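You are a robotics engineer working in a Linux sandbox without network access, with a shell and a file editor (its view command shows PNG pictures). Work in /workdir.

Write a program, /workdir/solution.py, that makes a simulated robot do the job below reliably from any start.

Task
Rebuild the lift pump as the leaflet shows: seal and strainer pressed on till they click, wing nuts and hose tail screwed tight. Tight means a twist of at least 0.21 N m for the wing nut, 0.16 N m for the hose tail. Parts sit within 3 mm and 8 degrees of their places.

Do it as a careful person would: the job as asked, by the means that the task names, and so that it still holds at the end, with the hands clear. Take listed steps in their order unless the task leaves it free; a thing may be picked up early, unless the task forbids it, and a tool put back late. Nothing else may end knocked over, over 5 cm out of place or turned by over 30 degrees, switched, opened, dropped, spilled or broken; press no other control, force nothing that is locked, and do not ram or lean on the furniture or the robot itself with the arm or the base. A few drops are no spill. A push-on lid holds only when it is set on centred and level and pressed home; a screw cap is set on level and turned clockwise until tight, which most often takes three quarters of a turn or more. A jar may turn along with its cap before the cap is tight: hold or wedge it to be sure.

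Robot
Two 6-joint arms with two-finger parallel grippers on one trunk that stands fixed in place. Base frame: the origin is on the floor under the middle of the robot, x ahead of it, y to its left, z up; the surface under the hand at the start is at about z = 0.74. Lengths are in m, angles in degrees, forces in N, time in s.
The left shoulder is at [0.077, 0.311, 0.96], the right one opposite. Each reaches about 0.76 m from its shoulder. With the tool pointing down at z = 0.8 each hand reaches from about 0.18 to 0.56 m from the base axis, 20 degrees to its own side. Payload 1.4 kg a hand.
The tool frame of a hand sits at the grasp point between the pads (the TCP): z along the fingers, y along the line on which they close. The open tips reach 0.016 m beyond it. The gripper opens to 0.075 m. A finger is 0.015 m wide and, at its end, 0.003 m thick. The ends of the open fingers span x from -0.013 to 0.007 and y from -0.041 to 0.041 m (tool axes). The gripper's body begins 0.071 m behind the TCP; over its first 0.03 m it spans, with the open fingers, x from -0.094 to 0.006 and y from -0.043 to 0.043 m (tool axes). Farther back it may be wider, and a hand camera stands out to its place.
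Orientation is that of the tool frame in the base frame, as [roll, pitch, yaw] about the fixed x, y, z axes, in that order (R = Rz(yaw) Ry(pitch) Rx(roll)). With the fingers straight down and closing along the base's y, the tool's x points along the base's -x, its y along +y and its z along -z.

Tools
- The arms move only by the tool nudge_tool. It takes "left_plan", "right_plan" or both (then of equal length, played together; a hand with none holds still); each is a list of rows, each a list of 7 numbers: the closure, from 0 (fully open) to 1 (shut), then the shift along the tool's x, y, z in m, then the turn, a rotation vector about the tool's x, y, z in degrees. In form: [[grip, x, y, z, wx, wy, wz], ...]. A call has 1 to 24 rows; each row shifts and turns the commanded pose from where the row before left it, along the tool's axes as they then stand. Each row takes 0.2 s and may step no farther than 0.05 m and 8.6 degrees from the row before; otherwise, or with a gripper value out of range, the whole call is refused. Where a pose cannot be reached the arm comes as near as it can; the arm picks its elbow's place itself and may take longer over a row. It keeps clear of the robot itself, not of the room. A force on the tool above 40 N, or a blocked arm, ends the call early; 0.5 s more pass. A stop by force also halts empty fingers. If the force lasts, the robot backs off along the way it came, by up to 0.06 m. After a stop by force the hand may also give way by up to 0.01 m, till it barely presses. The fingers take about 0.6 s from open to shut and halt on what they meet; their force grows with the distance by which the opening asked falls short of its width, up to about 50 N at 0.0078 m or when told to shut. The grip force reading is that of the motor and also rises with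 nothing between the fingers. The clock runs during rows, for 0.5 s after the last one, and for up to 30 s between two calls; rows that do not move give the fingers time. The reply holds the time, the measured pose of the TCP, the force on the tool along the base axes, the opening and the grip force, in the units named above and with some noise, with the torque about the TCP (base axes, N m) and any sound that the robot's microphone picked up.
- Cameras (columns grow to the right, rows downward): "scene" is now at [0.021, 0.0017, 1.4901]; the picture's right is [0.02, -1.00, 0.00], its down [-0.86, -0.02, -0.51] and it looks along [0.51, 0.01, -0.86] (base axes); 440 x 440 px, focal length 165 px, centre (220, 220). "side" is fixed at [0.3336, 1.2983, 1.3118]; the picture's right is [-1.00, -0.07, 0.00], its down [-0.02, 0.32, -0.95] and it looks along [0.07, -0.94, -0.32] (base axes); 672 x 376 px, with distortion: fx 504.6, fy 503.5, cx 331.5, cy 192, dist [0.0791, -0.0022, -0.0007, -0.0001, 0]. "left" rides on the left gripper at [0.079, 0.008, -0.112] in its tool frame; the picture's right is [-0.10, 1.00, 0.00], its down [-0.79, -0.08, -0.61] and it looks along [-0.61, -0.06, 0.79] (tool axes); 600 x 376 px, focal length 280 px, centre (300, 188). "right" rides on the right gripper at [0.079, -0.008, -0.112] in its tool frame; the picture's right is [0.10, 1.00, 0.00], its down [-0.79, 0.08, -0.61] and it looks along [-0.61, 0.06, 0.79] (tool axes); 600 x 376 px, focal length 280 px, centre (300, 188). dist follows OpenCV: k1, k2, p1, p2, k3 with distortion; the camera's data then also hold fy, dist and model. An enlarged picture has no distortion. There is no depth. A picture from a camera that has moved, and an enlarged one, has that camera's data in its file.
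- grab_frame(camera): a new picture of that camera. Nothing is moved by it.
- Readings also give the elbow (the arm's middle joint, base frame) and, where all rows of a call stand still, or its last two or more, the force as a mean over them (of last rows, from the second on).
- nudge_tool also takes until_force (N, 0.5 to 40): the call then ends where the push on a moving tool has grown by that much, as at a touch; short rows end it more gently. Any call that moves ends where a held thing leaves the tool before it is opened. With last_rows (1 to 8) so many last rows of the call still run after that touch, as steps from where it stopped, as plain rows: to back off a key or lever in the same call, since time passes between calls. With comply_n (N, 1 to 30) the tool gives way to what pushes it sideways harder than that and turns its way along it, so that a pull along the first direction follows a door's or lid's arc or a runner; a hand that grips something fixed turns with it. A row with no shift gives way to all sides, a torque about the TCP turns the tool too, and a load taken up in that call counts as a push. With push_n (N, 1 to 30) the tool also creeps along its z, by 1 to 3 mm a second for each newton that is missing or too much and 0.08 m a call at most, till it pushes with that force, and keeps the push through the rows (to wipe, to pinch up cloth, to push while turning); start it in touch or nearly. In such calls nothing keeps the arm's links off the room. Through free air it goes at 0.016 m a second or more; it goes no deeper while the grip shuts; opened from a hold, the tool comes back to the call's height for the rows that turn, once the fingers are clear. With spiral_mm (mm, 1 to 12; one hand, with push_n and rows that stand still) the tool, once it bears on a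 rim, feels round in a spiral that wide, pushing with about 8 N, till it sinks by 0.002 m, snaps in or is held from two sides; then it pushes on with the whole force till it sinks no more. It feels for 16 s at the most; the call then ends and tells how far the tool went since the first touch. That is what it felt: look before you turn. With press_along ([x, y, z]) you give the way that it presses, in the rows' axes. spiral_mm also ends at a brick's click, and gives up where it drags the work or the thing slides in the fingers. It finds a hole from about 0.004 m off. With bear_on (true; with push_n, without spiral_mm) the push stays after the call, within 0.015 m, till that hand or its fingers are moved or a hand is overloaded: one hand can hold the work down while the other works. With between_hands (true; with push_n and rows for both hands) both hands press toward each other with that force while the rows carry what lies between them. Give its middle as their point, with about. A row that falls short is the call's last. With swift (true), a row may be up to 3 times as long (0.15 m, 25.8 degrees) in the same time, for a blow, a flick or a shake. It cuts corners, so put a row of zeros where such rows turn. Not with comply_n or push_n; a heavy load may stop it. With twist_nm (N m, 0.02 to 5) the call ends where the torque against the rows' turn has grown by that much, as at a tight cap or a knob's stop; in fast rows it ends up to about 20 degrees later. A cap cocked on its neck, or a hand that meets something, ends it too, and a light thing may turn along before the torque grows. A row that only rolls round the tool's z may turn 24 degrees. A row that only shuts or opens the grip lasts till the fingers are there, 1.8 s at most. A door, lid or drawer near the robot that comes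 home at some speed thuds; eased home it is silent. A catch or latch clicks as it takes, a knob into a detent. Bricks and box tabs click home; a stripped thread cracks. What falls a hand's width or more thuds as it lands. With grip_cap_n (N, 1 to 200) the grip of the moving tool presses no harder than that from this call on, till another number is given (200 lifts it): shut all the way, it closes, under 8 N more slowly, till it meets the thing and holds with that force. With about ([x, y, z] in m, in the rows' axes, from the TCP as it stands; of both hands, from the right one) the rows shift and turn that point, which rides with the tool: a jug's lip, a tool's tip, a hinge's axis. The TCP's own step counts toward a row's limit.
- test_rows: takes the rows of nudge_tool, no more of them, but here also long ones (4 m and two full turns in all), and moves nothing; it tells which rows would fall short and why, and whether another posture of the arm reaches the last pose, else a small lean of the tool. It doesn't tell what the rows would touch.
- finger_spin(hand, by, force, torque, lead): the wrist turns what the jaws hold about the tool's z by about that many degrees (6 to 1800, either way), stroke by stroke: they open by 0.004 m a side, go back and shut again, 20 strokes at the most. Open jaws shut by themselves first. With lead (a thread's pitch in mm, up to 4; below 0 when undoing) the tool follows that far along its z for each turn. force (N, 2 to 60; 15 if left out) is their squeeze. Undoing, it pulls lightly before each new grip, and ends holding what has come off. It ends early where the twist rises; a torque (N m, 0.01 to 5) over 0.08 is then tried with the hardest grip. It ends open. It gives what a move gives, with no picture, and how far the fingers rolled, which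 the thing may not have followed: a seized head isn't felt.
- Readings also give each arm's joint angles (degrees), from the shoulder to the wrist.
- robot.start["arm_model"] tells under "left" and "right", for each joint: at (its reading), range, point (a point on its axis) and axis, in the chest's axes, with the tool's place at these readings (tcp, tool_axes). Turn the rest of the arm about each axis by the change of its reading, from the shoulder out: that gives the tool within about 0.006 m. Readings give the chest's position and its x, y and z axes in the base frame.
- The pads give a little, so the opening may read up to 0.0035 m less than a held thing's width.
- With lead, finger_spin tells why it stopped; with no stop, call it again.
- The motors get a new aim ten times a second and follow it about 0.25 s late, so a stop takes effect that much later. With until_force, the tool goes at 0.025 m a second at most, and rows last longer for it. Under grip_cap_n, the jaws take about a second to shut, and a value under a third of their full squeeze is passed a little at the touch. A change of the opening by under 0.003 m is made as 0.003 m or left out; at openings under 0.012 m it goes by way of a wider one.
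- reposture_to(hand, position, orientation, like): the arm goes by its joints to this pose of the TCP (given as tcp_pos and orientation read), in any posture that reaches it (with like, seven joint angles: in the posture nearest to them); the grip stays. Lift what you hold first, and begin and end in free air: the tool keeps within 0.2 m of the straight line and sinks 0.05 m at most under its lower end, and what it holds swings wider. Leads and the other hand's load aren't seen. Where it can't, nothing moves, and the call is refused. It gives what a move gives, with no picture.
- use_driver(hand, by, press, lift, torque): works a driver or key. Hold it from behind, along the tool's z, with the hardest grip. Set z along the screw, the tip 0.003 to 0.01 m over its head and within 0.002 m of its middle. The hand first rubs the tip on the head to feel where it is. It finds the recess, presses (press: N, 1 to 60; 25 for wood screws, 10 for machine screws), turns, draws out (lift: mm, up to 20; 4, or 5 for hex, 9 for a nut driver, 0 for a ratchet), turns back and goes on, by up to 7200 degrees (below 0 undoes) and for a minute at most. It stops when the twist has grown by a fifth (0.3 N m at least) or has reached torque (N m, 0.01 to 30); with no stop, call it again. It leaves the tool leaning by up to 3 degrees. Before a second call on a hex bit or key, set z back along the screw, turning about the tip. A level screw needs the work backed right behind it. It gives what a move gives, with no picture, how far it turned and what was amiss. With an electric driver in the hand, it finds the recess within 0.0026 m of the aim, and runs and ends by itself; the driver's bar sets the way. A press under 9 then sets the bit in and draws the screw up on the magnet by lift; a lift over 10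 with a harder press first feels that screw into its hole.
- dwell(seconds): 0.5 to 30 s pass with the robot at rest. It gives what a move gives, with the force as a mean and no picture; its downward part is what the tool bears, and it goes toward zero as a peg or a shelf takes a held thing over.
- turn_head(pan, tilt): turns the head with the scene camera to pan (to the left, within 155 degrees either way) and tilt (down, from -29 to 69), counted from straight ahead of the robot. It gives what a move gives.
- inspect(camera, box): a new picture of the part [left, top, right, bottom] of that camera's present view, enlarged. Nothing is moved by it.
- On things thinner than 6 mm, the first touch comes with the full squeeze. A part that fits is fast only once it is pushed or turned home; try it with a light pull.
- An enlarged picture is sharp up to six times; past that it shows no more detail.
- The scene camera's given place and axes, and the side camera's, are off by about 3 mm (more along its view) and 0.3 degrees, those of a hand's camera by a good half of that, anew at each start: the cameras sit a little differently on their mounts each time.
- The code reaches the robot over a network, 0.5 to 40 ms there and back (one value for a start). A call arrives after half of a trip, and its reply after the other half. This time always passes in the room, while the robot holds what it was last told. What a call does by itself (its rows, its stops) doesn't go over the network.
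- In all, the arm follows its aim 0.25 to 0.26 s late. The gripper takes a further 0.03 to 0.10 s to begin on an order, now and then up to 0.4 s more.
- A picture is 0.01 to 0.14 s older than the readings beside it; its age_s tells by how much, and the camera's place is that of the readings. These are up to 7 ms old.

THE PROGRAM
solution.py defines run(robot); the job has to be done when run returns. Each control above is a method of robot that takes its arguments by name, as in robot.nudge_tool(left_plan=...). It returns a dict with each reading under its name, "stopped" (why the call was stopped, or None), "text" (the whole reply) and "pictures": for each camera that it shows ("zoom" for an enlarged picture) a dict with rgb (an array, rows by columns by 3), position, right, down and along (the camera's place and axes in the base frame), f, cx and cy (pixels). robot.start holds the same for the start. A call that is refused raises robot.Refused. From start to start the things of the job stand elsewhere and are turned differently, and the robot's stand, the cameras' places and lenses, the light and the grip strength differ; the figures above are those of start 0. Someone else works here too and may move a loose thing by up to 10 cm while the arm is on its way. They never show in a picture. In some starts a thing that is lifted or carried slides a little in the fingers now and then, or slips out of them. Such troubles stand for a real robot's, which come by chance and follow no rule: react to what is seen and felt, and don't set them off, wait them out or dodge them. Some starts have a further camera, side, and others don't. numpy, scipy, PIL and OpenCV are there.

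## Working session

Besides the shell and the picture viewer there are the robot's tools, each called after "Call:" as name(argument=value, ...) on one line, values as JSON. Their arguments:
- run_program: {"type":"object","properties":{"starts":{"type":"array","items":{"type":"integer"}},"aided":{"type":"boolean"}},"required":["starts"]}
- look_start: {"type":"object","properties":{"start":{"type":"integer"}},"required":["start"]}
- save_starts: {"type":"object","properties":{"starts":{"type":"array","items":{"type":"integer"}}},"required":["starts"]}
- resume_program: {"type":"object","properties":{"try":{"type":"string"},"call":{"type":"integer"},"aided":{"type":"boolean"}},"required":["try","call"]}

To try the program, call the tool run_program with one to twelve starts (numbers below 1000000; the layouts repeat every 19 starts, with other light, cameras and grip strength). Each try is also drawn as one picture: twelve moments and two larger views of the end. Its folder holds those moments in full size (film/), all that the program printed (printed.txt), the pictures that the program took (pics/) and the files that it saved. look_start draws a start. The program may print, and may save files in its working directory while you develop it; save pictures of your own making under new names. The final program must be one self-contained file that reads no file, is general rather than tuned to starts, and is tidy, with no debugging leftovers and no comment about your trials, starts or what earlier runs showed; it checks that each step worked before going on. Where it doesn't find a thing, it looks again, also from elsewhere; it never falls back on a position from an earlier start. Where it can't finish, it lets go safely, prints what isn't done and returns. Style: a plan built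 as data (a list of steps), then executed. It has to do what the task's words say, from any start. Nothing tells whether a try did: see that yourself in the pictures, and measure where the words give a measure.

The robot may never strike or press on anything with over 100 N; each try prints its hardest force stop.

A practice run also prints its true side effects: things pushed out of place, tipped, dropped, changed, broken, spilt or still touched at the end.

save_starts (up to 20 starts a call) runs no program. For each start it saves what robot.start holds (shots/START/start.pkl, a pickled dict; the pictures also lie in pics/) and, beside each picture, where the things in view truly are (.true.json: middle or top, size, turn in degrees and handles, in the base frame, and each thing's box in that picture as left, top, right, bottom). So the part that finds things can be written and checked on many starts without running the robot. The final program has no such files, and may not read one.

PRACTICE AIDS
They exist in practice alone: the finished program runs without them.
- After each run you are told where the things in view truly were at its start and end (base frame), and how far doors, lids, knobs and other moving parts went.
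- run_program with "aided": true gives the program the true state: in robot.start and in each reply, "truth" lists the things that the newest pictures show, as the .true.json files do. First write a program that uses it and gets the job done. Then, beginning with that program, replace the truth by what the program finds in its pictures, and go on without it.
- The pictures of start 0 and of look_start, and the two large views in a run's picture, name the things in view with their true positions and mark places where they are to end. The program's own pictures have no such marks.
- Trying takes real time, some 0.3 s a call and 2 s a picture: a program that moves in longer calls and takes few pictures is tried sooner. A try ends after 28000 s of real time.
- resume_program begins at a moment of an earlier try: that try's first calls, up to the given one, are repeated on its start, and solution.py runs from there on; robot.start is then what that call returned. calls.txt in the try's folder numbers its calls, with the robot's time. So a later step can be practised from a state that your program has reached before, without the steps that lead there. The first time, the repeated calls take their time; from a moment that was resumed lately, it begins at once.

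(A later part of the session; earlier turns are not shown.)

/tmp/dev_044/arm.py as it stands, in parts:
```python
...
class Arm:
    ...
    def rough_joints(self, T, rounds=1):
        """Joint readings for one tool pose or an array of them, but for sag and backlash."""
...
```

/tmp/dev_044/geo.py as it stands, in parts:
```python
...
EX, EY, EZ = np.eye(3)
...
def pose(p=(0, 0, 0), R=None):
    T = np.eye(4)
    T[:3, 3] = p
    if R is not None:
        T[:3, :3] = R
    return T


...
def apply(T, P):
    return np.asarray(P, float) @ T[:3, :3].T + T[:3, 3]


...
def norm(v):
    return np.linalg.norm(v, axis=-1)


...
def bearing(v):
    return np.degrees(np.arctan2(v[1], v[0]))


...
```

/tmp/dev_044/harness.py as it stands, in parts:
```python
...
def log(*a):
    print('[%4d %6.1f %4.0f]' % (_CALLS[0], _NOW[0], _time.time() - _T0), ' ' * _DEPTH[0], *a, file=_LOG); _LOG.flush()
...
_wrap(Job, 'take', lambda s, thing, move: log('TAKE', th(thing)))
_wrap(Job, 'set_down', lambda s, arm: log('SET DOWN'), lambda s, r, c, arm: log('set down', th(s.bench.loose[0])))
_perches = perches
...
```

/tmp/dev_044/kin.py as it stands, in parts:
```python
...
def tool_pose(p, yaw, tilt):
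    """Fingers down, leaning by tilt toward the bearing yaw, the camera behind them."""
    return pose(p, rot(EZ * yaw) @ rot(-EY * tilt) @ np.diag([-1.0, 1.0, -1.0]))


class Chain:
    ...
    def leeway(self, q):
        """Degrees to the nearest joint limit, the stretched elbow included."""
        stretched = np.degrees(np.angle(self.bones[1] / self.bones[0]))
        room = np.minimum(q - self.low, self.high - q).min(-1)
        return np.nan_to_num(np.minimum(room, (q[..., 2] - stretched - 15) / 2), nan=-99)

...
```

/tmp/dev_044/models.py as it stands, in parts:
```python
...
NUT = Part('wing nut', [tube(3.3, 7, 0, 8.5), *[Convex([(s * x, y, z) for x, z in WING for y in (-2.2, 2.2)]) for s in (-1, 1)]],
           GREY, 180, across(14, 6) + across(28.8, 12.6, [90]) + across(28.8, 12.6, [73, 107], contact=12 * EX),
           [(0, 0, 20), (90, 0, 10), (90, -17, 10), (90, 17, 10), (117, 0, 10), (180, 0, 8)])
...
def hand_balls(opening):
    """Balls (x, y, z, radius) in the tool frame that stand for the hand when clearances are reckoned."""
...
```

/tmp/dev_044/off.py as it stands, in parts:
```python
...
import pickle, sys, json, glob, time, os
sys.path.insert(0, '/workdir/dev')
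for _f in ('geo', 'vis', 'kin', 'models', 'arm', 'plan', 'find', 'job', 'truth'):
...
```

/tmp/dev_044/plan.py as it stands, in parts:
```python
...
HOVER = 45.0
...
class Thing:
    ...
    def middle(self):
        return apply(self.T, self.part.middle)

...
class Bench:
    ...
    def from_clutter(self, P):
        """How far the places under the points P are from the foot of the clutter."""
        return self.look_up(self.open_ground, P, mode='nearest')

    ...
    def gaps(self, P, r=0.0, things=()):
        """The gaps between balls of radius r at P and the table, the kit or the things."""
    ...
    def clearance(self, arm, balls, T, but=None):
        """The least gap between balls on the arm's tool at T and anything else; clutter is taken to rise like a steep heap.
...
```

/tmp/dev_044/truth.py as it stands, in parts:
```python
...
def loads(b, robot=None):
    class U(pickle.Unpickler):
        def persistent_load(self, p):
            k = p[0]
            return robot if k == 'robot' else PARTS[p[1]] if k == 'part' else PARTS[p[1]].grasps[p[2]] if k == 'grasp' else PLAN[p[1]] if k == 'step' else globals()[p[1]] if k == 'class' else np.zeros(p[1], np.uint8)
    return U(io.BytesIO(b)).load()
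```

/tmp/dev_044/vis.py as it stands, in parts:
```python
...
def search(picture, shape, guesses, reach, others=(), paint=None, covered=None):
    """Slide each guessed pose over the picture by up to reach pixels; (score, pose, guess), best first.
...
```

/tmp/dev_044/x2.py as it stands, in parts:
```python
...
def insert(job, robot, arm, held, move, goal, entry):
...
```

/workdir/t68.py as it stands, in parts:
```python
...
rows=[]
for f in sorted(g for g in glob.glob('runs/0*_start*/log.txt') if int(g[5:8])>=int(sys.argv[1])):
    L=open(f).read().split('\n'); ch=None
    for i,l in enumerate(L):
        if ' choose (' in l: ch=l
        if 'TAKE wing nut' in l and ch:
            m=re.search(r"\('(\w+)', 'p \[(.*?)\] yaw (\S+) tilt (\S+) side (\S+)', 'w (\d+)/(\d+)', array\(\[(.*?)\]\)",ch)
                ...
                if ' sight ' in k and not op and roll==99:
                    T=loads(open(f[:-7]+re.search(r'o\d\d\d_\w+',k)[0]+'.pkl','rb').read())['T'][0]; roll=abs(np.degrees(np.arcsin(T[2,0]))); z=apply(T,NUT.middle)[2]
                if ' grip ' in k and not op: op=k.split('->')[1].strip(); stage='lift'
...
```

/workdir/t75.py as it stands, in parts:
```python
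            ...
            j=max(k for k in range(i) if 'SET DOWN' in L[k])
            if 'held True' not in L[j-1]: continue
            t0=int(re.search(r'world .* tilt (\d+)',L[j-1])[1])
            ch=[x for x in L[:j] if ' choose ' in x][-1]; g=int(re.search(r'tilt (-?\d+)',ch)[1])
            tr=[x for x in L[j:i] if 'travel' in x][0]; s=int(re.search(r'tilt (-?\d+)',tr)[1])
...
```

```bash
cd /workdir && cat > t79.py <<'EOF'
import re,glob,sys,collections,numpy as np
rows=[]
for f in sorted(glob.glob('runs/%s_start*/log.txt' % sys.argv[1])):
    for l in open(f):
        m=re.search(r'EXP s (\S+) t (\S+) F (\S+) pre (\S+) dz (\S+) along (\S+) way (\S+) (\S+) \[(.*)\]',l)
        if m: rows.append(dict(start=f.split('start')[1][:-8], s=int(m[1]),t=int(m[2]),F=int(m[3]),pre=int(m[4]),dz=float(m[5]),along=float(m[6]),way=int(m[7]),res=m[8],ops=[float(x) for x in m[9].split()]))
print(len(rows))
def tab(*keys):
    B=collections.defaultdict(list)
    for r in rows: B[tuple(r[k] for k in keys)].append(r['res'])
    print(keys, '; '.join('%s %d/%d' % (','.join(map(str,k)), sum(x!='ok' for x in v), len(v)) for k,v in sorted(B.items())))
for k in ('start','s','t','F','pre','way','res'): tab(k)
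tab('s','F'); tab('s','t'); tab('F','t'); tab('s','pre'); tab('F','res'); tab('s','res')
if len(sys.argv)>2:
  for r in sorted(rows,key=lambda r:(r['s'],r['F'],r['t'])):
    if r['res']!='ok': print(*r.values())
EOF
python3 t79.py 045 v
```

```text
273
('start',) 100 5/39; 102 1/16; 103 0/7; 104 5/45; 106 3/25; 110 3/5; 111 2/2; 112 2/9; 113 1/3; 96 5/50; 97 7/50; 99 3/22
('s',) 0 12/84; 7 8/94; 14 17/95
('t',) -25 3/19; -10 0/47; 5 4/60; 20 5/55; 35 8/51; 50 17/41
('F',) 6 11/96; 18 11/100; 200 15/77
('pre',) 1 17/130; 4 20/143
('way',) -1 22/128; 1 15/145
('res',) FAIL@back 1/1; FAIL@grip 24/24; FAIL@lift 7/7; FAIL@swing 5/5; ok 0/236
('s', 'F') 0,6 6/35; 0,18 4/29; 0,200 2/20; 7,6 4/36; 7,18 2/30; 7,200 2/28; 14,6 1/25; 14,18 5/41; 14,200 11/29
('s', 't') 0,-25 1/4; 0,-10 0/16; 0,5 1/21; 0,20 1/15; 0,35 1/17; 0,50 8/11; 7,-25 0/5; 7,-10 0/19; 7,5 3/23; 7,20 2/19; 7,35 2/18; 7,50 1/10; 14,-25 2/10; 14,-10 0/12; 14,5 0/16; 14,20 2/21; 14,35 5/16; 14,50 8/20
('F', 't') 6,-25 1/6; 6,-10 0/20; 6,5 1/20; 6,20 1/14; 6,35 2/20; 6,50 6/16; 18,-25 1/8; 18,-10 0/16; 18,5 2/24; 18,20 2/26; 18,35 1/12; 18,50 5/14; 200,-25 1/5; 200,-10 0/11; 200,5 1/16; 200,20 2/15; 200,35 5/19; 200,50 6/11
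('s', 'pre') 0,1 3/38; 0,4 9/46; 7,1 6/46; 7,4 2/48; 14,1 8/46; 14,4 9/49
('F', 'res') 6,FAIL@back 1/1; 6,FAIL@grip 6/6; 6,FAIL@lift 3/3; 6,FAIL@swing 1/1; 6,ok 0/85; 18,FAIL@grip 7/7; 18,FAIL@lift 2/2; 18,FAIL@swing 2/2; 18,ok 0/89; 200,FAIL@grip 11/11; 200,FAIL@lift 2/2; 200,FAIL@swing 2/2; 200,ok 0/62
('s', 'res') 0,FAIL@back 1/1; 0,FAIL@grip 9/9; 0,FAIL@lift 2/2; 0,ok 0/72; 7,FAIL@grip 2/2; 7,FAIL@lift 2/2; 7,FAIL@swing 4/4; 7,ok 0/86; 14,FAIL@grip 13/13; 14,FAIL@lift 3/3; 14,FAIL@swing 1/1; 14,ok 0/78
113 0 -25 6 1 1.8 0.6 1 FAIL@back [28.8, 28.8, 28.8, 28.8]
100 0 50 6 4 0.7 3.7 -1 FAIL@grip [0.0]
106 0 50 6 4 0.5 -2.5 1 FAIL@grip []
110 0 50 6 4 -0.2 -1.2 1 FAIL@grip []
96 0 50 6 4 0.6 -3.7 1 FAIL@grip []
97 0 50 6 1 2.2 -0.5 -1 FAIL@lift [28.5]
111 0 5 18 4 0.3 -0.4 -1 FAIL@grip []
110 0 50 18 1 1.5 -1.3 -1 FAIL@grip []
112 0 50 18 4 1.3 -2.9 1 FAIL@grip []
97 0 50 18 4 1.7 3.4 -1 FAIL@grip []
106 0 20 200 4 0.4 0.9 1 FAIL@lift [27.9]
104 0 35 200 4 0.5 3.8 1 FAIL@grip []
111 7 5 6 1 0.3 2.0 1 FAIL@swing [29.1, 29.1, 29.1]
97 7 20 6 4 -0.4 2.5 1 FAIL@grip []
97 7 35 6 1 1.9 -0.8 -1 FAIL@lift [29.3]
96 7 50 6 1 34.3 -5.9 -1 FAIL@grip [0.0]
97 7 5 18 1 0.4 -1.1 -1 FAIL@swing [28.9, 28.9, 28.9]
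100 7 20 18 1 3.3 -0.9 1 FAIL@swing [29.0, 29.0, 29.0]
102 7 5 200 4 1.0 -1.2 -1 FAIL@swing [28.2, 28.2, 28.2]
104 7 35 200 1 1.2 2.6 1 FAIL@lift [27.6]
112 14 35 6 4 2.2 0.2 -1 FAIL@lift [29.1]
97 14 -25 18 4 6.4 0.6 -1 FAIL@grip [0.0]
99 14 20 18 1 2.2 -0.7 -1 FAIL@lift [28.9]
100 14 35 18 4 14.6 -0.6 -1 FAIL@grip [0.0]
104 14 50 18 4 1.7 0.4 -1 FAIL@grip [0.0]
99 14 50 18 4 2.8 -0.9 -1 FAIL@lift [28.1]
100 14 -25 200 1 1.7 -1.3 1 FAIL@grip [0.0]
96 14 20 200 4 1.8 2.6 1 FAIL@grip [0.0]
100 14 35 200 4 1.8 0.8 -1 FAIL@grip [0.0]
106 14 35 200 1 3.1 -2.4 -1 FAIL@grip [0.0]
96 14 35 200 1 1.6 1.8 1 FAIL@grip [0.0]
104 14 50 200 1 1.7 -0.5 1 FAIL@grip [0.0]
104 14 50 200 4 2.1 -0.2 -1 FAIL@grip [0.0]
110 14 50 200 1 2.0 1.3 -1 FAIL@swing [28.3, 28.3, 28.3]
96 14 50 200 4 1.4 1.3 -1 FAIL@grip [0.0]
97 14 50 200 1 1.6 0.5 -1 FAIL@grip [0.0]
99 14 50 200 1 2.9 -3.6 -1 FAIL@grip [0.0]
```

```bash
cd /workdir && cat > t80.py <<'EOF'
import sys,re,glob; sys.path.insert(0,'/workdir/dev')
from off import *
# contacts of rolled lying nuts in the tool frame, as seen after the lift, and what came of it
rows=[]
for f in sorted(g for g in glob.glob('runs/0*_start*/log.txt') if int(g[5:8]) in (31,32,36,43,44)):
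    L=open(f).read().split('\n'); ch=None
    for i,l in enumerate(L):
        if ' choose (' in l: ch=l
        if 'TAKE wing nut' in l and ch and re.search(r"'w 2[5-9]", ch) and int(re.search(r'tilt (\d+)',l)[1])>60:
            t=int(re.search(r'tilt (-?\d+)',ch)[1]); res='ok'; held=None
            for k in L[i+1:i+90]:
                if '!!' in k: res='FAIL '+k.split('!!')[1][13:33]; break
                if ' held True' in k and held is None: held=k
                if 'set down ' in k or 'feel_in' in k: break
            if held is None: continue
            name=re.search(r'o\d\d\d_\w+',held)[0]; d=loads(open(f[:-7]+name+'.pkl','rb').read()); T=d['T'][0]
            if norm(T[:3,3])>100: continue
            op=float(re.search(r'open ([\d.]+)',held)[1])
            C=apply(T,np.array([(sx*14.4,sy*2.2,12.6) for sx in (-1,1) for sy in (-1,1)])); a=C[C[:,1].argmin()]; b=C[C[:,1].argmax()]
            a,b=sorted((a,b),key=lambda c:-c[2])
            rows.append((a[2], '%s %s t%d op %.1f  shallow x %.1f z %.1f | deep x %.1f z %.1f  %s'%(f[5:-8].replace('_start','/'),name[:4],t,op,a[0],a[2],b[0],b[2],res)))
for r in sorted(rows): print(r[1])
EOF
python3 t80.py; grep -n "_held" -A3 dev/harness.py | head -5 | cut -c200-500
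```

```text
036/51 o090 t49 op 29.0  shallow x 5.1 z 8.9 | deep x 3.6 z 7.0  ok
044/100 o077 t0 op 28.5  shallow x -5.1 z 9.9 | deep x -4.9 z 8.7  ok
044/111 o041 t-11 op 28.2  shallow x 1.4 z 10.5 | deep x -0.4 z 8.2  FAIL stopped in row 4 (le
032/73 o066 t50 op 28.1  shallow x 4.3 z 10.6 | deep x 1.5 z 10.2  ok
036/91 o093 t51 op 28.6  shallow x 3.6 z 10.8 | deep x 2.1 z 9.7  ok
044/112 o100 t-13 op 28.6  shallow x -5.6 z 11.1 | deep x -5.6 z 8.4  ok
032/42 o088 t57 op 28.3  shallow x 6.3 z 11.1 | deep x 3.1 z 8.5  ok
043/62 o095 t6 op 28.3  shallow x 0.4 z 11.3 | deep x -0.5 z 9.0  ok
036/41 o037 t-23 op 28.5  shallow x -2.5 z 11.3 | deep x -2.9 z 9.4  ok
036/40 o040 t-12 op 29.0  shallow x 0.3 z 11.4 | deep x 0.2 z 11.3  ok
032/50 o075 t50 op 27.4  shallow x 3.9 z 11.6 | deep x 5.1 z 3.8  ok
044/102 o042 t-14 op 28.5  shallow x -5.5 z 11.6 | deep x -4.8 z 7.8  ok
036/46 o045 t49 op 28.5  shallow x 4.5 z 11.7 | deep x 0.5 z 10.4  ok
036/46 o077 t-31 op 28.9  shallow x -7.4 z 11.7 | deep x -5.5 z 7.7  FAIL stopped in row 2 (ri
044/102 o095 t-3 op 28.5  shallow x -3.0 z 11.7 | deep x -2.8 z 6.5  FAIL stopped in row 5 (le
044/111 o114 t-23 op 28.7  shallow x -4.9 z 11.8 | deep x -2.5 z 6.2  FAIL stopped in row 2 (le
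032/73 o037 t50 op 27.7  shallow x 2.1 z 11.8 | deep x -1.0 z 8.5  ok
044/100 o088 t40 op 28.5  shallow x 5.0 z 11.8 | deep x 1.9 z 8.6  FAIL stopped in row 2 (le
044/97 o042 t30 op 28.9  shallow x 4.2 z 11.9 | deep x 2.0 z 8.3  ok
044/95 o145 t57 op 28.8  shallow x 5.7 z 11.9 | deep x 3.4 z 8.2  ok
031/26 o047 t40 op 28.0  shallow x 4.7 z 11.9 | deep x 2.7 z 9.8  ok
044/100 o038 t0 op 28.6  shallow x -5.3 z 12.1 | deep x -4.8 z 7.9  ok
036/43 o063 t19 op 28.4  shallow x 2.4 z 12.1 | deep x -2.1 z 9.5  ok
043/62 o050 t0 op 28.6  shallow x -2.9 z 12.1 | deep x -2.7 z 7.2  ok
036/51 o037 t-8 op 29.0  shallow x -4.3 z 12.1 | deep x -4.0 z 8.2  ok
032/42 o073 t32 op 28.5  shallow x 7.2 z 12.3 | deep x 3.7 z 10.0  ok
036/43 o094 t51 op 28.5  shallow x 4.2 z 12.3 | deep x 1.6 z 8.5  ok
031/35 o049 t49 op 27.9  shallow x 4.1 z 12.3 | deep x 1.0 z 10.0  ok
044/105 o104 t-23 op 28.9  shallow x -4.6 z 12.4 | deep x -3.6 z 8.1  ok
044/100 o092 t40 op 28.2  shallow x 5.5 z 12.4 | deep x -0.0 z 12.2  ok
036/51 o065 t29 op 29.0  shallow x 2.1 z 12.4 | deep x -0.2 z 8.7  ok
036/47 o073 t50 op 28.5  shallow x 3.6 z 12.4 | deep x 0.0 z 9.9  ok
043/62 o105 t-38 op 28.8  shallow x -5.7 z 12.5 | deep x -3.7 z 12.2  ok
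044/99 o071 t-1 op 28.7  shallow x 0.5 z 12.5 | deep x 0.3 z 9.1  FAIL stopped in row 6 (ri
031/34 o043 t49 op 27.9  shallow x 4.6 z 12.5 | deep x 0.3 z 8.9  ok
044/111 o073 t-23 op 28.6  shallow x -5.2 z 12.5 | deep x -3.2 z 8.4  ok
044/99 o084 t-23 op 28.7  shallow x -6.1 z 12.6 | deep x -4.4 z 11.2  ok
031/26 o101 t-3 op 27.8  shallow x -2.5 z 12.6 | deep x -1.9 z 8.1  ok
044/95 o043 t-22 op 28.8  shallow x -5.2 z 12.6 | deep x -4.0 z 9.6  ok
044/104 o119 t-24 op 28.7  shallow x -5.8 z 12.6 | deep x -3.7 z 8.4  FAIL stopped in row 2 (ri
044/97 o070 t-7 op 28.9  shallow x -2.3 z 12.6 | deep x -2.4 z 10.8  ok
036/51 o041 t50 op 28.4  shallow x 3.0 z 12.6 | deep x 1.8 z 8.9  ok
044/106 o106 t57 op 29.0  shallow x 5.3 z 12.6 | deep x 2.9 z 9.1  ok
044/102 o071 t40 op 28.5  shallow x 4.2 z 12.7 | deep x 1.3 z 8.8  ok
031/35 o045 t0 op 28.1  shallow x -2.0 z 12.7 | deep x -2.7 z 9.1  ok
044/95 o100 t40 op 28.6  shallow x 3.7 z 12.7 | deep x 1.3 z 9.2  ok
044/105 o042 t-23 op 28.9  shallow x -4.8 z 12.7 | deep x -3.9 z 9.6  ok
044/106 o068 t-22 op 28.8  shallow x -4.7 z 12.8 | deep x -3.7 z 8.5  ok
044/113 o068 t-19 op 28.8  shallow x -2.4 z 12.8 | deep x -2.2 z 12.1  ok
031/35 o041 t50 op 27.9  shallow x 1.3 z 12.8 | deep x -1.6 z 10.0  FAIL stopped in row 4 (ri
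044/99 o128 t-22 op 28.7  shallow x -6.6 z 12.8 | deep x -4.0 z 11.1  ok
043/62 o054 t40 op 28.6  shallow x 3.2 z 12.9 | deep x 2.7 z 9.8  ok
044/105 o068 t-11 op 28.9  shallow x -3.8 z 13.0 | deep x -3.6 z 11.4  ok
036/92 o063 t0 op 28.8  shallow x -3.8 z 13.0 | deep x -3.2 z 10.0  ok
036/91 o043 t-42 op 28.3  shallow x -6.8 z 13.0 | deep x -3.4 z 10.1  FAIL stopped in row 4 (le
044/100 o123 t-17 op 29.0  shallow x -2.6 z 13.1 | deep x -1.7 z 10.0  ok
036/43 o037 t50 op 28.2  shallow x 3.8 z 13.1 | deep x 0.3 z 11.5  ok
036/47 o114 t-31 op 28.9  shallow x -5.3 z 13.1 | deep x -5.6 z 12.1  ok
044/106 o064 t40 op 28.6  shallow x 3.9 z 13.1 | deep x 0.2 z 10.9  FAIL stopped in row 4 (le
044/111 o065 t16 op 28.8  shallow x 5.2 z 13.2 | deep x 5.2 z 13.0  ok
044/113 o094 t19 op 28.5  shallow x 3.0 z 13.3 | deep x 2.4 z 9.3  ok
031/36 o069 t51 op 28.0  shallow x 4.6 z 13.3 | deep x -0.1 z 9.6  ok
032/50 o039 t-4 op 27.5  shallow x -1.7 z 13.3 | deep x -1.2 z 8.5  ok
032/42 o045 t50 op 12.3  shallow x 6.5 z 13.3 | deep x -15.4 z 1.3  ok
036/46 o037 t0 op 28.1  shallow x -11.4 z 13.3 | deep x 4.2 z 9.1  ok
044/112 o040 t42 op 28.6  shallow x 3.0 z 13.3 | deep x -0.3 z 10.5  ok
031/34 o081 t50 op 27.6  shallow x 3.4 z 13.3 | deep x 1.5 z 8.8  ok
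044/104 o079 t-14 op 29.0  shallow x -5.5 z 13.4 | deep x -4.8 z 10.7  ok
044/113 o042 t40 op 28.5  shallow x 3.1 z 13.4 | deep x 0.4 z 10.1  ok
044/111 o069 t13 op 28.9  shallow x 5.3 z 13.4 | deep x 2.3 z 11.2  ok
036/41 o066 t40 op 28.9  shallow x 1.7 z 13.5 | deep x -1.0 z 10.2  ok
036/43 o087 t-3 op 28.9  shallow x -3.6 z 13.5 | deep x -3.2 z 9.2  ok
032/42 o080 t28 op 28.5  shallow x 4.2 z 13.5 | deep x 2.8 z 9.4  ok
044/111 o110 t13 op 28.9  shallow x 3.5 z 13.5 | deep x 0.8 z 11.0  ok
032/73 o062 t0 op 28.1  shallow x 1.5 z 13.6 | deep x 0.8 z 10.2  ok
036/92 o036 t50 op 28.4  shallow x 1.0 z 13.6 | deep x -2.3 z 11.1  ok
031/26 o071 t-10 op 26.4  shallow x 3.2 z 13.8 | deep x -17.4 z 8.3  ok
044/110 o044 t39 op 28.5  shallow x 2.4 z 13.8 | deep x 0.7 z 9.6  ok
044/100 o128 t10 op 29.0  shallow x 4.2 z 13.9 | deep x 2.1 z 11.3  ok
031/26 o076 t45 op 28.4  shallow x 4.6 z 13.9 | deep x 3.6 z 11.2  ok
044/100 o042 t39 op 28.6  shallow x 2.5 z 13.9 | deep x 0.4 z 10.8  ok
044/104 o041 t30 op 28.7  shallow x 2.8 z 14.0 | deep x 1.8 z 10.8  ok
044/102 o067 t-10 op 26.9  shallow x 4.3 z 14.0 | deep x -16.1 z 8.9  ok
032/50 o117 t-22 op 28.1  shallow x -2.5 z 14.1 | deep x -1.3 z 9.6  ok
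044/104 o115 t0 op 26.0  shallow x -20.2 z 14.3 | deep x 4.1 z 9.4  ok
044/106 o037 t31 op 28.6  shallow x 1.2 z 14.3 | deep x -0.4 z 11.2  ok
043/62 o076 t57 op 28.8  shallow x 3.4 z 14.3 | deep x 2.7 z 9.8  ok
044/99 o124 t13 op 28.9  shallow x 2.8 z 14.3 | deep x -0.2 z 11.7  ok
044/111 o045 t10 op 28.5  shallow x -8.0 z 14.3 | deep x -6.1 z 9.1  FAIL stopped in row 2 (ri
031/36 o041 t0 op 28.0  shallow x -11.3 z 14.3 | deep x -3.1 z 10.0  ok
036/40 o066 t40 op 28.4  shallow x 4.2 z 14.4 | deep x 1.3 z 11.2  ok
032/42 o116 t0 op 28.5  shallow x 3.7 z 14.4 | deep x 2.4 z 10.4  ok
044/99 o080 t36 op 28.7  shallow x 6.3 z 14.4 | deep x 5.2 z 13.3  ok
036/46 o073 t0 op 28.9  shallow x 4.2 z 14.4 | deep x 1.4 z 11.3  ok
036/91 o050 t51 op 28.4  shallow x 2.4 z 14.5 | deep x -0.8 z 11.5  ok
044/95 o096 t1 op 28.8  shallow x 2.1 z 14.5 | deep x 0.8 z 11.0  ok
043/62 o099 t2 op 28.8  shallow x 4.6 z 14.5 | deep x 2.3 z 11.2  ok
032/42 o129 t-42 op 28.5  shallow x -1.3 z 14.6 | deep x -0.7 z 12.6  ok
036/92 o099 t-20 op 28.4  shallow x -1.4 z 14.7 | deep x -2.8 z 11.6  ok
044/100 o084 t16 op 29.0  shallow x 2.3 z 14.7 | deep x 2.5 z 13.9  ok
044/110 o087 t40 op 28.5  shallow x 2.5 z 14.7 | deep x 0.6 z 9.9  ok
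032/42 o125 t1 op 28.5  shallow x 2.5 z 14.8 | deep x 0.3 z 11.6  ok
036/46 o082 t26 op 28.9  shallow x 4.9 z 15.4 | deep x 5.7 z 11.6  ok
031/26 o043 t-10 op 28.0  shallow x 1.6 z 15.5 | deep x 1.0 z 11.1  ok
036/40 o161 t35 op 27.8  shallow x -2.2 z 15.8 | deep x 2.7 z 8.0  ok
032/50 o113 t20 op 27.4  shallow x -0.3 z 15.8 | deep x -7.2 z 12.5  ok
036/41 o104 t35 op 27.8  shallow x 2.2 z 16.5 | deep x 3.5 z 8.5  ok
036/47 o037 t-8 op 28.9  shallow x -0.5 z 16.5 | deep x -0.3 z 13.2  ok
036/47 o110 t10 op 25.7  shallow x -17.3 z 16.7 | deep x 5.9 z 8.3  ok
044/100 o119 t20 op 26.6  shallow x -9.8 z 19.1 | deep x 8.0 z 7.7  ok
044/95 o084 t35 op 25.8  shallow x -8.6 z 21.8 | deep x 8.1 z 4.6  FAIL stopped in row 3 (ri
031/36 o045 t-20 op 11.8  shallow x -2.6 z 23.0 | deep x 3.6 z -1.2  ok
044/95 o092 t35 op 25.8  shallow x -10.7 z 25.3 | deep x 5.7 z 9.2  ok


'held' + h.part.name, _LAST['pic'].but(at=arm.mount()), [(h.part.shape, h.T)], [(hand_shape(arm.opening), np.eye(4))], dict(before=c, opening=arm.opening, grasp=h.grasp)))
```

```bash
cd /workdir && cat > t81.py <<'EOF'
import re,glob,sys,numpy as np
out=[]
for f in sorted(glob.glob('runs/045_start*/log.txt')):
    L=open(f).read().split('\n')
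    for i,l in enumerate(L):
        m=re.search(r'EXP s (\S+) t (\S+) F (\S+) .* (FAIL\S+)',l)
        if m:
            p=[k for k in L[:i] if ' sight ' in k][-1]; p=np.array(re.search(r'mid \[(.*?)\]',p)[1].split(),float)
            ds=[]
            for k in L[i+1:i+400]:
                if 'sight True' in k and k.count("'")>=4:
                    q=np.array(re.search(r'mid \[(.*?)\]',k)[1].split(),float); d=np.linalg.norm((q-p)[:2])
                    if d<60: ds.append(round(d)); break
            out.append((m[4],int(m[3]),int(m[2]),ds))
for o in sorted(out): print(o,end='; ')
EOF
python3 t81.py; cat > t82.py <<'EOF'
import sys; sys.path.insert(0,'/workdir/dev')
from off import *
job=loads(open('runs/044_start110/ck_6_2.pkl','rb').read())['job']; b=job.bench
thing=[t for t in b.loose if t.part is NUT][0]; print(thing.middle, b.leaflet[:3,3], bearing(b.leaflet[:3,0]), b.from_clutter(thing.middle[None]))
arm=job.arms[1]
for yaw in (-30,-15,0,7,15,30):
  for tilt in (40,50,55,60,65):
    T=tool_pose(thing.middle+3*EZ,yaw,tilt)@pose((0,0,-11)); q=arm.rough_joints(T)
    print(yaw,tilt,'leeway %.1f hover %.1f'%(arm.chain.leeway(q),arm.chain.leeway(arm.rough_joints(pose(HOVER*EZ)@T))),q.round(),'clear %.1f'%b.clearance(arm,hand_balls(40),T,thing), 'gaps %.1f'%b.gaps(apply(T,hand_balls(40)[:,:3]),hand_balls(40)[:,3]).min())
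EOF
python3 t82.py; sed -n 23,80p dev/kin.py
```

```text
('FAIL@back', 6, -25, []); ('FAIL@grip', 6, 20, [20]); ('FAIL@grip', 6, 50, [1]); ('FAIL@grip', 6, 50, [10]); ('FAIL@grip', 6, 50, [20]); ('FAIL@grip', 6, 50, [20]); ('FAIL@grip', 6, 50, [36]); ('FAIL@grip', 18, -25, [9]); ('FAIL@grip', 18, 5, [29]); ('FAIL@grip', 18, 35, [20]); ('FAIL@grip', 18, 50, []); ('FAIL@grip', 18, 50, []); ('FAIL@grip', 18, 50, [2]); ('FAIL@grip', 18, 50, [18]); ('FAIL@grip', 200, -25, [28]); ('FAIL@grip', 200, 20, [16]); ('FAIL@grip', 200, 35, [1]); ('FAIL@grip', 200, 35, [2]); ('FAIL@grip', 200, 35, [10]); ('FAIL@grip', 200, 35, [33]); ('FAIL@grip', 200, 50, [17]); ('FAIL@grip', 200, 50, [21]); ('FAIL@grip', 200, 50, [22]); ('FAIL@grip', 200, 50, [27]); ('FAIL@grip', 200, 50, [34]); ('FAIL@lift', 6, 35, [3]); ('FAIL@lift', 6, 35, [18]); ('FAIL@lift', 6, 50, [26]); ('FAIL@lift', 18, 20, [8]); ('FAIL@lift', 18, 50, [15]); ('FAIL@lift', 200, 20, [59]); ('FAIL@lift', 200, 35, [44]); ('FAIL@swing', 6, 5, [5]); ('FAIL@swing', 18, 5, []); ('FAIL@swing', 18, 20, []); ('FAIL@swing', 200, 5, [28]); ('FAIL@swing', 200, 50, []); [ 709.54 -237.71  749.49] [747.68 -13.48 740.  ] -13.788034282709486 [102.29]
-30 40 leeway -99.0 hover -99.0 [nan nan nan nan nan nan] clear -21.2 gaps 5.1
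-30 50 leeway 2.8 hover 2.1 [ 13.  81.  34.  28. 120.  30.] clear -14.7 gaps 4.3
-30 55 leeway 7.5 hover 7.4 [ 13.  78.  44.  16. 123.  28.] clear -15.0 gaps -8.8
-30 60 leeway 11.2 hover 11.5 [ 13.  77.  51.   5. 125.  25.] clear -15.5 gaps -15.5
-30 65 leeway 14.1 hover 15.1 [ 14.  76.  57.  -5. 128.  22.] clear -22.1 gaps -22.1
-15 40 leeway -99.0 hover -99.0 [nan nan nan nan nan nan] clear -15.7 gaps 5.1
-15 50 leeway 9.8 hover 9.5 [  9.  75.  48.  14. 108.  16.] clear -14.1 gaps 4.8
-15 55 leeway 14.1 hover 14.2 [  9.  73.  57.   3. 109.  14.] clear -13.3 gaps -8.8
-15 60 leeway 18.0 hover 18.6 [ 10.  71.  65.  -9. 111.  13.] clear -15.5 gaps -15.5
-15 65 leeway 20.7 hover 21.6 [ 10.  71.  70. -19. 112.  11.] clear -22.1 gaps -22.1
0 40 leeway -99.0 hover -99.0 [nan nan nan nan nan nan] clear -14.0 gaps 5.1
0 50 leeway 12.4 hover 12.2 [ 6. 73. 54.  8. 94.  4.] clear -13.1 gaps 4.8
0 55 leeway 17.1 hover 17.4 [ 6. 70. 63. -3. 95.  3.] clear -12.8 gaps -8.8
0 60 leeway 20.6 hover 21.2 [  6.  69.  70. -14.  95.   3.] clear -15.5 gaps -15.5
0 65 leeway 23.2 hover 24.1 [  7.  69.  75. -24.  95.   3.] clear -22.1 gaps -22.1
7 40 leeway -99.0 hover -99.0 [nan nan nan nan nan nan] clear -13.5 gaps 5.1
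7 50 leeway 12.6 hover 12.4 [ 5. 73. 54.  8. 88. -2.] clear -12.9 gaps 4.8
7 55 leeway 17.3 hover 17.5 [ 5. 70. 63. -4. 88. -2.] clear -12.6 gaps -8.8
7 60 leeway 20.8 hover 21.4 [  5.  69.  70. -15.  87.  -1.] clear -15.5 gaps -15.5
7 65 leeway 23.3 hover 24.2 [  5.  69.  75. -25.  87.  -1.] clear -22.1 gaps -22.1
15 40 leeway -99.0 hover -99.0 [nan nan nan nan nan nan] clear -12.5 gaps 5.1
15 50 leeway 12.0 hover 11.8 [ 3. 73. 53.  9. 81. -8.] clear -12.3 gaps 4.8
15 55 leeway 16.6 hover 16.8 [ 3. 71. 62. -2. 80. -7.] clear -11.8 gaps -8.8
15 60 leeway 20.2 hover 20.7 [  3.  70.  69. -13.  79.  -6.] clear -11.2 gaps -10.6
15 65 leeway 22.7 hover 23.6 [  3.  69.  74. -23.  78.  -6.] clear -22.1 gaps -22.1
30 40 leeway -99.0 hover -99.0 [nan nan nan nan nan nan] clear -9.0 gaps 5.1
30 50 leeway 8.5 hover 8.1 [  1.  76.  46.  17.  68. -20.] clear -8.2 gaps 5.1
30 55 leeway 12.5 hover 12.5 [  0.  74.  54.   6.  65. -19.] clear -7.8 gaps 5.1
30 60 leeway 16.3 hover 16.9 [ -1.  73.  61.  -5.  63. -17.] clear -8.5 gaps -8.5
30 65 leeway 19.2 hover 20.1 [ -1.  72.  67. -16.  61. -15.] clear -22.1 gaps -22.1
class Chain:
    """Kinematics of an arm: a turret, three joints in its plane (as complex numbers), wrist yaw and roll."""

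    def __init__(self, start, hand):
        model = start['arm_model'][hand]
        home = np.array(model['at'])[JOINTS]
        points, axes = np.array(model['point'])[JOINTS] * 1000, np.array(model['axis'])[JOINTS]
        self.low, self.high = np.array(model['range'])[JOINTS].T
        self.base = pose(np.array(start['chest position']) * 1000, np.array(start['chest axes']).T) @ pose(points[0])
        wrist = points[5] + axes[5] * ((points[4] - points[5]) @ axes[5])
        x, _, z = apply(spin(-home[0] * axes[0, 2]), np.array([*points[1:4], wrist]) - points[0]).T
        self.shoulder = x[0] + 1j * z[0]
        self.bones = np.diff(x + 1j * z) * np.exp(1j * np.radians(np.cumsum(home[1:4])))
        self.wrist = np.array(model['tool_axes']) @ (wrist - np.array(model['tcp']) * 1000)

    def knuckles(self, q):
        bones = self.bones * np.exp(-1j * np.radians(np.cumsum(q[1:4])))
        return self.shoulder + np.r_[0, np.cumsum(bones)]

    def forward(self, q):
        wrist = self.knuckles(q)[3]
        R = rot(EY * sum(q[1:4])) @ rot(EX * (q[4] - 90)) @ rot(EZ * q[5])
        return self.base @ spin(q[0]) @ pose((wrist.real, 0, wrist.imag), R) @ pose(-self.wrist)

    def inverse(self, T):
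        """Joint angles for one pose or an array of poses; NaN where out of reach."""
        T = inv(self.base) @ T @ pose(self.wrist)
        turret = np.arctan2(T[..., 1, 3], T[..., 0, 3])
        c, s = np.cos(turret)[..., None], np.sin(turret)[..., None]
        X, Y, Z = c * T[..., 0, :] + s * T[..., 1, :], c * T[..., 1, :] - s * T[..., 0, :], T[..., 2, :]
        pitch = np.arctan2(X[..., 2], Z[..., 2]) % (2 * np.pi)
        span = X[..., 3] + 1j * Z[..., 3] - self.shoulder - self.bones[2] * np.exp(-1j * pitch)
        a, b = self.bones[:2]
        with np.errstate(invalid='ignore'):
            upper = np.angle(span) + np.arccos((abs(span) ** 2 + abs(a) ** 2 - abs(b) ** 2) / (2 * abs(span) * abs(a)))
            fore = np.angle(span - abs(a) * np.exp(1j * upper))
            first, second = np.angle(a) - upper, np.angle(b) - fore
            return np.degrees(np.stack([turret, first, second - first, pitch - second,
                                        np.arccos(Y[..., 2]), np.arctan2(Y[..., 0], Y[..., 1])], -1))

    def leeway(self, q):
        """Degrees to the nearest joint limit, the stretched elbow included."""
        stretched = np.degrees(np.angle(self.bones[1] / self.bones[0]))
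        room = np.minimum(q - self.low, self.high - q).min(-1)
        return np.nan_to_num(np.minimum(room, (q[..., 2] - stretched - 15) / 2), nan=-99)

    def load(self, q):
        """Rough torques of gravity about the joints, in N m."""
        T = inv(self.base @ spin(q[0])) @ self.forward(q)
        r = self.knuckles(q).real
        hand = apply(T, (-35, 0, -100))
        masses, reach = np.array([1.5, 1.0, 0.85, 0.75]), np.r_[(r[:-1] + r[1:]) / 2, hand[0]]
        torque = 0.75 * np.cross(hand - (r[3], 0, hand[2]), -EZ)
        return 0.00981 * np.r_[0, [masses[i:] @ (reach[i:] - r[i]) for i in range(3)],
                               torque @ rot(EY * sum(q[1:4]))[:, 0], torque @ T[:3, 2]]
```

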